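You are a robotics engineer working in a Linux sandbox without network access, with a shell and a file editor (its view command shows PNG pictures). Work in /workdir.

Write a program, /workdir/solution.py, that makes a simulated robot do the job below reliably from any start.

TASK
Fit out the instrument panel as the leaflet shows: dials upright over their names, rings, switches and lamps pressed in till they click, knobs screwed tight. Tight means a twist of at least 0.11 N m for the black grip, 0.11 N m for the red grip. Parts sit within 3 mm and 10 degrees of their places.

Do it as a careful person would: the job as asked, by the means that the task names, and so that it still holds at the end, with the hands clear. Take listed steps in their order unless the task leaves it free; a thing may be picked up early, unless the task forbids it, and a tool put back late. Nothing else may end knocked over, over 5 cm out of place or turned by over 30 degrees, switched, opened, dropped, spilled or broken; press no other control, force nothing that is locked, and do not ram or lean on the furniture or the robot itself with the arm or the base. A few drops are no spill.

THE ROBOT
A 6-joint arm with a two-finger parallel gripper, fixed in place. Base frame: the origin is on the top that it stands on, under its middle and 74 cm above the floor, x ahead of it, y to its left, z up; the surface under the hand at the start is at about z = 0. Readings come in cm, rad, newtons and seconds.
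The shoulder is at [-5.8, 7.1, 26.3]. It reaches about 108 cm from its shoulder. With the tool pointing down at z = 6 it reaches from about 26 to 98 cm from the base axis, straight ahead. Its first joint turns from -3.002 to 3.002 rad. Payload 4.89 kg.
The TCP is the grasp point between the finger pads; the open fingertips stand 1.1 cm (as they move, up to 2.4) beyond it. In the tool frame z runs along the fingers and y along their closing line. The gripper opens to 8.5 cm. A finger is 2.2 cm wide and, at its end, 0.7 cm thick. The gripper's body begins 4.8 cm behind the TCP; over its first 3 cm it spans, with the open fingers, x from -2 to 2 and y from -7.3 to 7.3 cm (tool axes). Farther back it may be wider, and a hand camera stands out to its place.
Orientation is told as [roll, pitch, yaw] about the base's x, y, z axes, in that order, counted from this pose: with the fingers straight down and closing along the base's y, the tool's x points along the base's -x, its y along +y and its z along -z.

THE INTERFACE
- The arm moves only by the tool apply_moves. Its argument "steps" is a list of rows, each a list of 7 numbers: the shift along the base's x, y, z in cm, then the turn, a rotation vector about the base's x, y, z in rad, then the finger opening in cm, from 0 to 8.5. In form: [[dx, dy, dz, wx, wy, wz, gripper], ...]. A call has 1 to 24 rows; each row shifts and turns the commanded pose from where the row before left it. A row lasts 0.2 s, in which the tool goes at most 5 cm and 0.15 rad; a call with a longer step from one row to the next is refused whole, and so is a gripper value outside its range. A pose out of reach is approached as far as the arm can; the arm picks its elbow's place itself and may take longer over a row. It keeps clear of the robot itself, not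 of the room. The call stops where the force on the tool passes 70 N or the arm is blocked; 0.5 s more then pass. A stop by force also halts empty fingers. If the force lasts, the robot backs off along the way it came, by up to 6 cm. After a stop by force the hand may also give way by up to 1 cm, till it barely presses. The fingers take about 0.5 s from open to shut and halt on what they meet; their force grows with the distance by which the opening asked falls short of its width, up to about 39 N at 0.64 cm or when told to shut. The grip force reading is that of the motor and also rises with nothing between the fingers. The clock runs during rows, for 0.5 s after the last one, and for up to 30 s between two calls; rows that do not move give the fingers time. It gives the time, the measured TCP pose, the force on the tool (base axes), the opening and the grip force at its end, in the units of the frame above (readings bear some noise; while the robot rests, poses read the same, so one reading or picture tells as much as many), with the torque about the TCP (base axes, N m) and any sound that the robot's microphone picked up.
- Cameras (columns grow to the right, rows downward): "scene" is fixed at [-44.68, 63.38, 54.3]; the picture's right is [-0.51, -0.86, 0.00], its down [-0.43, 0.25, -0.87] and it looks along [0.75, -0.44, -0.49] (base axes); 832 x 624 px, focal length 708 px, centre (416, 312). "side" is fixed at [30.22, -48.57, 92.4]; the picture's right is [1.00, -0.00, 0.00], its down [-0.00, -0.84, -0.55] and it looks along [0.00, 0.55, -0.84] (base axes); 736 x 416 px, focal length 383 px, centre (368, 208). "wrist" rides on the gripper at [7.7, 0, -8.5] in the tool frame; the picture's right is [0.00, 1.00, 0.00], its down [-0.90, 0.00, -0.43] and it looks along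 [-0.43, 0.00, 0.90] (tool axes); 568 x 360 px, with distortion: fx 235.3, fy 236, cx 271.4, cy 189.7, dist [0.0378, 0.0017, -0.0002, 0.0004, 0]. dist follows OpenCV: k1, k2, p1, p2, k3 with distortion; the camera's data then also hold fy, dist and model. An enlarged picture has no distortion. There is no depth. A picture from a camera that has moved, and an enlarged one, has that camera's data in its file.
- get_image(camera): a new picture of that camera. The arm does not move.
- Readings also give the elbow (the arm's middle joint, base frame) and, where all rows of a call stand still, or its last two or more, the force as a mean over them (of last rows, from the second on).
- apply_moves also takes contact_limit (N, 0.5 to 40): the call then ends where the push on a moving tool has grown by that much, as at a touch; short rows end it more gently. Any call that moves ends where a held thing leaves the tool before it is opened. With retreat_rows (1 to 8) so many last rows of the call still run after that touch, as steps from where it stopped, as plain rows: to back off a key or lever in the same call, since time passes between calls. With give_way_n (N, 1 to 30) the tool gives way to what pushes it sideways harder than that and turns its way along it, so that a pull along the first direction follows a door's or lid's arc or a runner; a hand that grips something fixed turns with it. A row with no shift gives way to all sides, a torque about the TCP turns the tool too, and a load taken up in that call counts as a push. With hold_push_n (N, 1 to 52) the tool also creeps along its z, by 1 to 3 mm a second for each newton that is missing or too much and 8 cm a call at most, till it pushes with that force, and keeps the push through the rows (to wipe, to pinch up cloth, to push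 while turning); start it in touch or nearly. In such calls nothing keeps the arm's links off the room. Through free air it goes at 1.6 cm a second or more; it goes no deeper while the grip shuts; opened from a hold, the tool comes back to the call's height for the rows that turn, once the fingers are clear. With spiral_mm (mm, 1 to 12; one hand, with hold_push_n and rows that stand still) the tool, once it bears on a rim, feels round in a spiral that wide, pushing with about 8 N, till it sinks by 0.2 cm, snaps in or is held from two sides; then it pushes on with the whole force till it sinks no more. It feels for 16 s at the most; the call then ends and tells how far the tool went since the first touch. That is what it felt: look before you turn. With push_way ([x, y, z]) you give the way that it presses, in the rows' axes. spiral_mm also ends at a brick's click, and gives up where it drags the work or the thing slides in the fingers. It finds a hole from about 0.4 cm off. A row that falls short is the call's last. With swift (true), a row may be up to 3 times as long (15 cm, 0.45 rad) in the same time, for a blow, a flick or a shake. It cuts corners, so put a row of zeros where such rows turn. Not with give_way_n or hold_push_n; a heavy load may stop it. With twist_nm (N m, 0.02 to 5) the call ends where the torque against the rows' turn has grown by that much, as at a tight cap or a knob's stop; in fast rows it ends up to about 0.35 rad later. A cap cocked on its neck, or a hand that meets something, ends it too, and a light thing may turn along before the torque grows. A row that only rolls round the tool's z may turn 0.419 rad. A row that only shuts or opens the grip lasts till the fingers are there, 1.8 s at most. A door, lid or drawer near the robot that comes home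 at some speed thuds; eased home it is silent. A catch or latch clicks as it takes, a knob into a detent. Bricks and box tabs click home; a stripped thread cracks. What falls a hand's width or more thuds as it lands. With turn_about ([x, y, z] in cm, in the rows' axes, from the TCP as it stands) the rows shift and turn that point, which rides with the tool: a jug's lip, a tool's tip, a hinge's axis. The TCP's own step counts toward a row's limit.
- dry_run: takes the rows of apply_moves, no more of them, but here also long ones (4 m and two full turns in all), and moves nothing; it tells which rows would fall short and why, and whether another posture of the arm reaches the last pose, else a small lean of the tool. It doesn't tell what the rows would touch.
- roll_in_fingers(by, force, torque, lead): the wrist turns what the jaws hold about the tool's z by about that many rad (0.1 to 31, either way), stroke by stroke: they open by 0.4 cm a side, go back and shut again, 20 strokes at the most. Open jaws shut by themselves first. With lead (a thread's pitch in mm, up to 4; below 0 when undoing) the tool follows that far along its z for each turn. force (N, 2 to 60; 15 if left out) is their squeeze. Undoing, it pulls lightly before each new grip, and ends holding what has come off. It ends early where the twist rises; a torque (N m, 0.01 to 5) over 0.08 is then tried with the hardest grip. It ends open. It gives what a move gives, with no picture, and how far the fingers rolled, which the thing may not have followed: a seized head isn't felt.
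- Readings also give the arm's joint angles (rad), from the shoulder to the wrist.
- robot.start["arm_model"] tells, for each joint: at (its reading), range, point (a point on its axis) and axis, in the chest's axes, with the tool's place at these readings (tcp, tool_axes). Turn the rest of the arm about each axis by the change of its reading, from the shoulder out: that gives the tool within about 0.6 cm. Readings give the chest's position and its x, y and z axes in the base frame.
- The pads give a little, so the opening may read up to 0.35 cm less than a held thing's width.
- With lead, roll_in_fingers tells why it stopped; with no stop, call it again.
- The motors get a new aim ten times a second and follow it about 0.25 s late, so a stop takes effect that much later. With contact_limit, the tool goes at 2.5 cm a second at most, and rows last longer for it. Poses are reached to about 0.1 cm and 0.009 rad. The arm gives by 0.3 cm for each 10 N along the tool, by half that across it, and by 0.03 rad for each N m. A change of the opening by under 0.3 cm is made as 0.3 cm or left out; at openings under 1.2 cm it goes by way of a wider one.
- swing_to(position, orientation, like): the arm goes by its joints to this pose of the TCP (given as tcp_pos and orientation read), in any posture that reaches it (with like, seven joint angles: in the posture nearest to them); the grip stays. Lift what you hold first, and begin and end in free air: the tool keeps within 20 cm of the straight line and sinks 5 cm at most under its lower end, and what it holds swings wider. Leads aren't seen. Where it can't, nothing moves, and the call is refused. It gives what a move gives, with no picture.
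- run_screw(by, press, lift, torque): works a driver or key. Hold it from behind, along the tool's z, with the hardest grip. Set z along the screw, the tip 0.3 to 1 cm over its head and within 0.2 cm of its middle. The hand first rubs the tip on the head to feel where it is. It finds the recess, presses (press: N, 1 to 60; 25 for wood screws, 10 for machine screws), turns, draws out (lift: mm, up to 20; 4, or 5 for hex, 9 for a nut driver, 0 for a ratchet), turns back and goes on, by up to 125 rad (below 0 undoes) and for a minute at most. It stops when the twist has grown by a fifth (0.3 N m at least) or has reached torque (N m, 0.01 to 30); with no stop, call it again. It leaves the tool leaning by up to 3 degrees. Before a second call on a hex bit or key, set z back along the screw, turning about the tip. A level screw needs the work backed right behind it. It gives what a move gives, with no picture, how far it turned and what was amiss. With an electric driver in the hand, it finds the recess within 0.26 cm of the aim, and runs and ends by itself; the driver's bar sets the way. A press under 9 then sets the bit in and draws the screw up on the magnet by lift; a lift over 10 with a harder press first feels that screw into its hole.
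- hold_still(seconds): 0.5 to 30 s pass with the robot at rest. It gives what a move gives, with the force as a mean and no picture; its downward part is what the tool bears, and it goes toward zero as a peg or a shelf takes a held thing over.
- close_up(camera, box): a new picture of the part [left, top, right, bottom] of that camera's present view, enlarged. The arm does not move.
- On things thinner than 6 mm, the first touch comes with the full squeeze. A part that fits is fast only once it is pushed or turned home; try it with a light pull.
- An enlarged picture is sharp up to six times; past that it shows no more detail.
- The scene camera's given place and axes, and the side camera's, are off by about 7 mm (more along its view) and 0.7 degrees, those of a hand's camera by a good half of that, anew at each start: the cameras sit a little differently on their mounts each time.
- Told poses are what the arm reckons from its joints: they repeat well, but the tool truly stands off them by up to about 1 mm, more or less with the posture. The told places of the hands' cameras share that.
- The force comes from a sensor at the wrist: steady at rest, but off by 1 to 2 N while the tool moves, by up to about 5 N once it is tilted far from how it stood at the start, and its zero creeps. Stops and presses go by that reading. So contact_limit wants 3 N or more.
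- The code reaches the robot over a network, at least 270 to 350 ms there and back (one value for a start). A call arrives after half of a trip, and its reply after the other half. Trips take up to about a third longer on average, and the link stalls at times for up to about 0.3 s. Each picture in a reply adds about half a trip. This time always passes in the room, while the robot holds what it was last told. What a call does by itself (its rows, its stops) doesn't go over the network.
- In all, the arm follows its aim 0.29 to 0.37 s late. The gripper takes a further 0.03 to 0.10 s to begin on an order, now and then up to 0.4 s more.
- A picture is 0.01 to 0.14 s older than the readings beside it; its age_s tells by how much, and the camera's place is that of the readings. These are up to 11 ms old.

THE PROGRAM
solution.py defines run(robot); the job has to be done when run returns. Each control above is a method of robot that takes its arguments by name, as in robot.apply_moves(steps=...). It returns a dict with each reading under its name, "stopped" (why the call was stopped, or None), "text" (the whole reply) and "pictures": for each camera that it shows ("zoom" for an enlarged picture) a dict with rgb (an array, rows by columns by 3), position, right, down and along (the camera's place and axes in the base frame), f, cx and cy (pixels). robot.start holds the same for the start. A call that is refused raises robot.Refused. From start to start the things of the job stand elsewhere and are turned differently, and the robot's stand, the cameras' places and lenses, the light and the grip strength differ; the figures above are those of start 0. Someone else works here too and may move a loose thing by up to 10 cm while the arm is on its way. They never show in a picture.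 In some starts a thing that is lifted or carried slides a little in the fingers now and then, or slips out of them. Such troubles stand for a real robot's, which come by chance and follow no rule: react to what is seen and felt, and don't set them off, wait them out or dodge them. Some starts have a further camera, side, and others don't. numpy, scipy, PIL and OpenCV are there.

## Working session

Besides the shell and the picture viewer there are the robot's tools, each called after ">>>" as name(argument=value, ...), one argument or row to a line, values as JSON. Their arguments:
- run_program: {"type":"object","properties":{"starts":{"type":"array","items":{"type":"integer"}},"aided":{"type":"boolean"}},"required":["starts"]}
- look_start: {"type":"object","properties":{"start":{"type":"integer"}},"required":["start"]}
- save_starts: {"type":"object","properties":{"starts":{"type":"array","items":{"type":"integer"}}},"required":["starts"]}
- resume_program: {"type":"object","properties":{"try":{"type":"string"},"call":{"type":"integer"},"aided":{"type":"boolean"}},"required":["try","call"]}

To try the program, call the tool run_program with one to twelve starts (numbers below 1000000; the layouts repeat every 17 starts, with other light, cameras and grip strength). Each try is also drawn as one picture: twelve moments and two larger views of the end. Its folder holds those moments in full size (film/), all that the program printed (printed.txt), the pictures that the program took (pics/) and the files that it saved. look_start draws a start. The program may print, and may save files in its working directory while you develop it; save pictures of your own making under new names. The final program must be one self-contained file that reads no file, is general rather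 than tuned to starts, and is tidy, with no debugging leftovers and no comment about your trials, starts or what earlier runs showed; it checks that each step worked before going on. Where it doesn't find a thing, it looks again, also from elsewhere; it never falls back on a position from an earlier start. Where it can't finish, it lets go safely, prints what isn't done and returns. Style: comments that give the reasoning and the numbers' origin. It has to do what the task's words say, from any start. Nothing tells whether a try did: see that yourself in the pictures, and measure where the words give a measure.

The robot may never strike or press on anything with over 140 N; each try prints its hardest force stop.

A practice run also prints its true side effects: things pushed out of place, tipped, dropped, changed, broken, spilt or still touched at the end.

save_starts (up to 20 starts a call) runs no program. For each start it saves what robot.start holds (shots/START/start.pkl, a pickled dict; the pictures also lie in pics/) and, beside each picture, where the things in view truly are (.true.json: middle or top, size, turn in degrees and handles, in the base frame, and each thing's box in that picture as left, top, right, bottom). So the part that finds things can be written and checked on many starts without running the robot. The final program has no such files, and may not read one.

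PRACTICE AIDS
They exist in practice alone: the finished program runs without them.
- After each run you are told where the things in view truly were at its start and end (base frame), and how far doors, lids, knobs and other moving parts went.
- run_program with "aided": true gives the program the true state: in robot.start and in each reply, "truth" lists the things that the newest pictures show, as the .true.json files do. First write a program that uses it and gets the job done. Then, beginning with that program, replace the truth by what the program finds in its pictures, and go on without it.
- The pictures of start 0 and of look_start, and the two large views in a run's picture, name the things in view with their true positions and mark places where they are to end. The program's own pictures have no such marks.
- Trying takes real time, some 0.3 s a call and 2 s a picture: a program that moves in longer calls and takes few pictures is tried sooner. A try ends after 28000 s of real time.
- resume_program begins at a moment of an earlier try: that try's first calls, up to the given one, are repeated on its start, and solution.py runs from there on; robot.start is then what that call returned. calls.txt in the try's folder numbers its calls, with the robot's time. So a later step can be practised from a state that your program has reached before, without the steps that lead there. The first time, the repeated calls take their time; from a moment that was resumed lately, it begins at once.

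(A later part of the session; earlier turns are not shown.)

View /workdir/dev/m1.png

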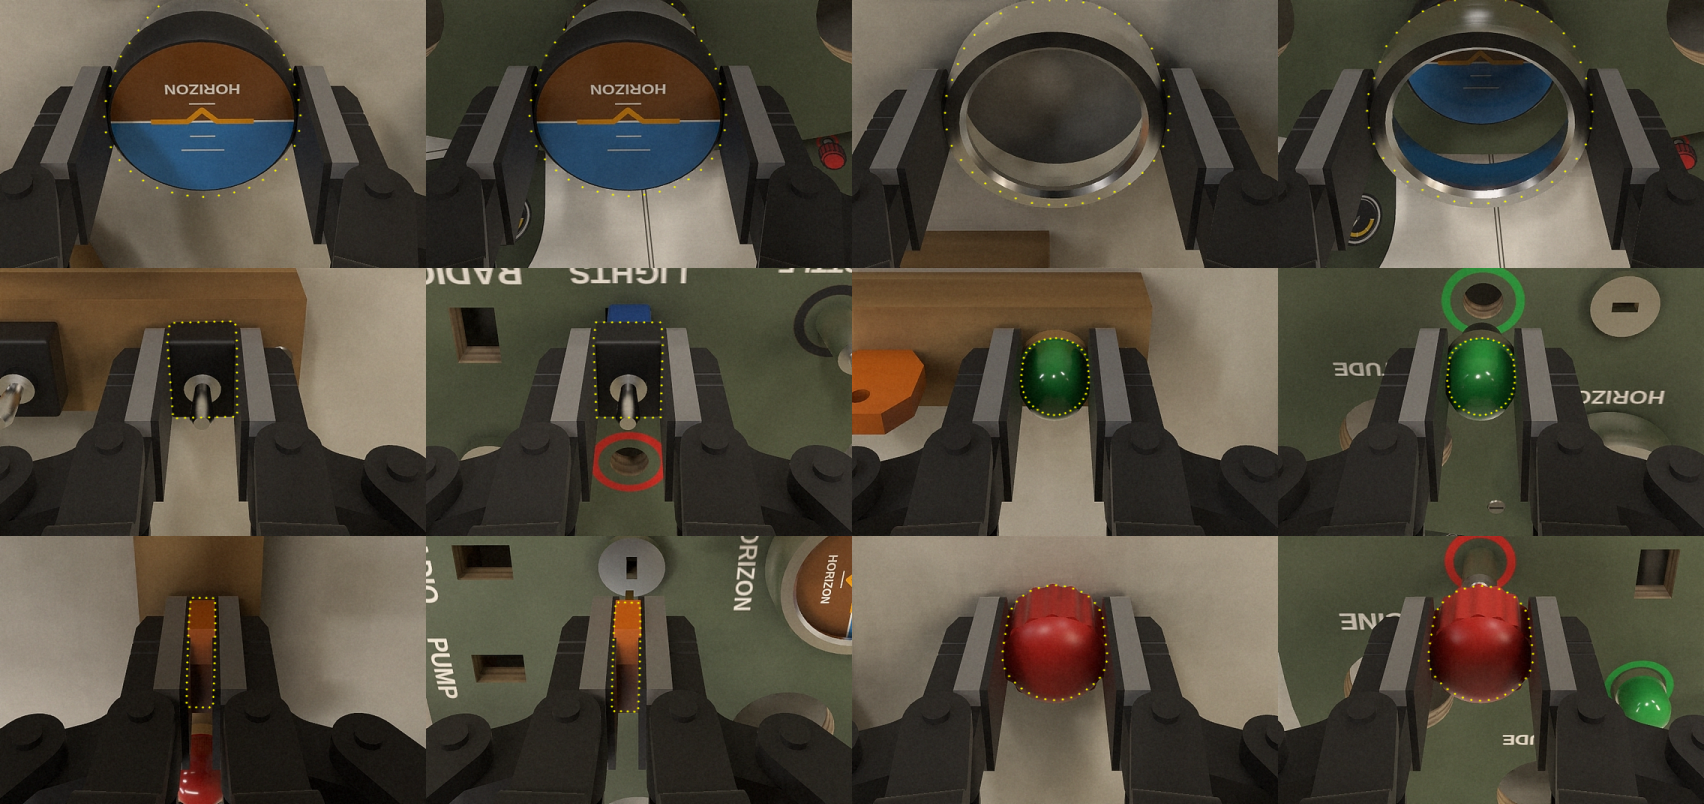

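```bash
cd /workdir && grep -v "stops so far" runs/009_start14/printed.txt | sed -n '/^knob/,$p' | cut -c1-330 | tail -32; grep -h ">>" runs/009_start14/printed.txt runs/010_start14/printed.txt | grep -v "stops so far" | cut -c1-200 | sed 's/[0-9.]\+/N/g' | sort | uniq -c
```

```text
apply t 204.1 p [40.6, 75.62, 13.9] o [-0.002, -0.004, -0.002] F [1.1, 0.5, 0.0] T [-0.06, 0.16, 0.01] gap 4.21 0.0 
apply t 206.5 p [40.63, 75.63, 2.47] o [-0.002, -0.004, -0.002] F [1.0, -0.4, 0.7] T [0.06, 0.14, 0.02] gap 4.21 0.0 
apply t 209.1 p [40.63, 75.64, 2.49] o [-0.002, -0.004, -0.002] F [0.65, -0.17, 1.01] T [0.06, 0.09, 0.02] gap 2.57 38.9 
   [pic 32 held knob]
apply t 211.8 p [40.62, 75.64, 5.52] o [-0.002, -0.004, -0.002] F [0.4, -0.4, 0.0] T [0.07, 0.06, 0.0] gap 2.57 39.6 
apply t 213.4 p [40.6, 75.62, 12.91] o [-0.002, -0.004, -0.002] F [-0.6, -0.4, 0.2] T [0.07, -0.09, 0.01] gap 2.57 39.5 
   [pic 33 scene knob]
apply t 217.8 p [27.83, 19.71, 12.81] o [-0.002, -0.004, -0.002] F [-0.2, 0.2, -0.2] T [-0.01, -0.02, 0.01] gap 2.57 38.9 
apply t 219.4 p [27.89, 19.61, 10.19] o [-0.002, -0.004, -0.002] F [1.13, 0.51, 0.47] T [-0.12, 0.15, 0.01] gap 2.57 38.2 
   [pic 34 over knob]
apply t 222.4 p [27.89, 19.61, 9.34] o [-0.002, -0.004, -0.002] F [0.4, 0.6, 1.2] T [-0.08, 0.05, 0.01] gap 2.57 38.7 {'contact_limit': 4}
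    >> stopped in row 9: the force on the tool changed by as much as was asked
   [pic 35 scene knob on]
roll_ t 275.1 p [27.98, 19.53, 9.19] o [-0.005, -0.007, 0.564] F [0.2, -0.44, -0.58] T [0.05, 0.01, 0.01] gap 3.82 0.1 {'by': 12, 'force': 15, 'torque': 0.14, 'lead': 1.0}
    >> fingers rolled: 12.008
    >> strokes: 6
   [pic 36 scene knob on]
roll_ t 318.2 p [27.97, 19.48, 9.09] o [-0.005, 0.0, -2.011] F [0.91, -0.26, 0.03] T [0.02, 0.09, 0.02] gap 3.86 0.0 {'by': 12, 'force': 15, 'torque': 0.14, 'lead': 1.0}
    >> fingers rolled: 12.008
    >> strokes: 5
   [pic 37 scene knob on]
roll_ t 370.3 p [28.0, 19.48, 8.95] o [-0.01, 0.012, -1.445] F [0.91, -0.38, -0.16] T [0.09, 0.14, 0.01] gap 3.86 0.1 {'by': 12, 'force': 15, 'torque': 0.14, 'lead': 1.0}
    >> fingers rolled: 12.008
    >> strokes: 5
   [pic 38 scene knob on]
roll_ t 396.3 p [27.98, 19.47, 8.84] o [0.0, 0.014, -1.272] F [0.97, -0.25, 0.14] T [0.05, 0.17, 0.01] gap 3.86 0.0 {'by': 12, 'force': 15, 'torque': 0.14, 'lead': 1.0}
    >> fingers rolled: 3.002
    >> strokes: 3
    >> stopped: the twist at the wrist rose to the torque asked for
   [pic 39 scene knob on]
apply t 398.4 p [27.98, 19.47, 8.85] o [0.0, 0.014, -1.272] F [1.01, -0.27, 0.17] T [0.01, 0.18, 0.01] gap 3.86 0.1 
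apply t 400.1 p [27.91, 19.49, 15.99] o [0.0, 0.014, -1.272] F [0.3, 0.0, -0.7] T [0.02, 0.04, 0.0] gap 3.86 0.1 
      4     >> fingers rolled: N
      3     >> heard: snap
      6     >> stopped in row N: the force on the tool changed by as much as was asked
      2     >> stopped in row N: the force on the tool passed its limit at N N (the readings are from after the stop); the commanded pose is now the measured one
      1     >> stopped in row N: the held thing left the tool; the commanded pose is now the measured one
      7     >> stopped in row N: the torque grew by the amount asked; the commanded pose is now the measured one
      1     >> stopped: the twist at the wrist rose to the torque asked for
      4     >> strokes: N
```

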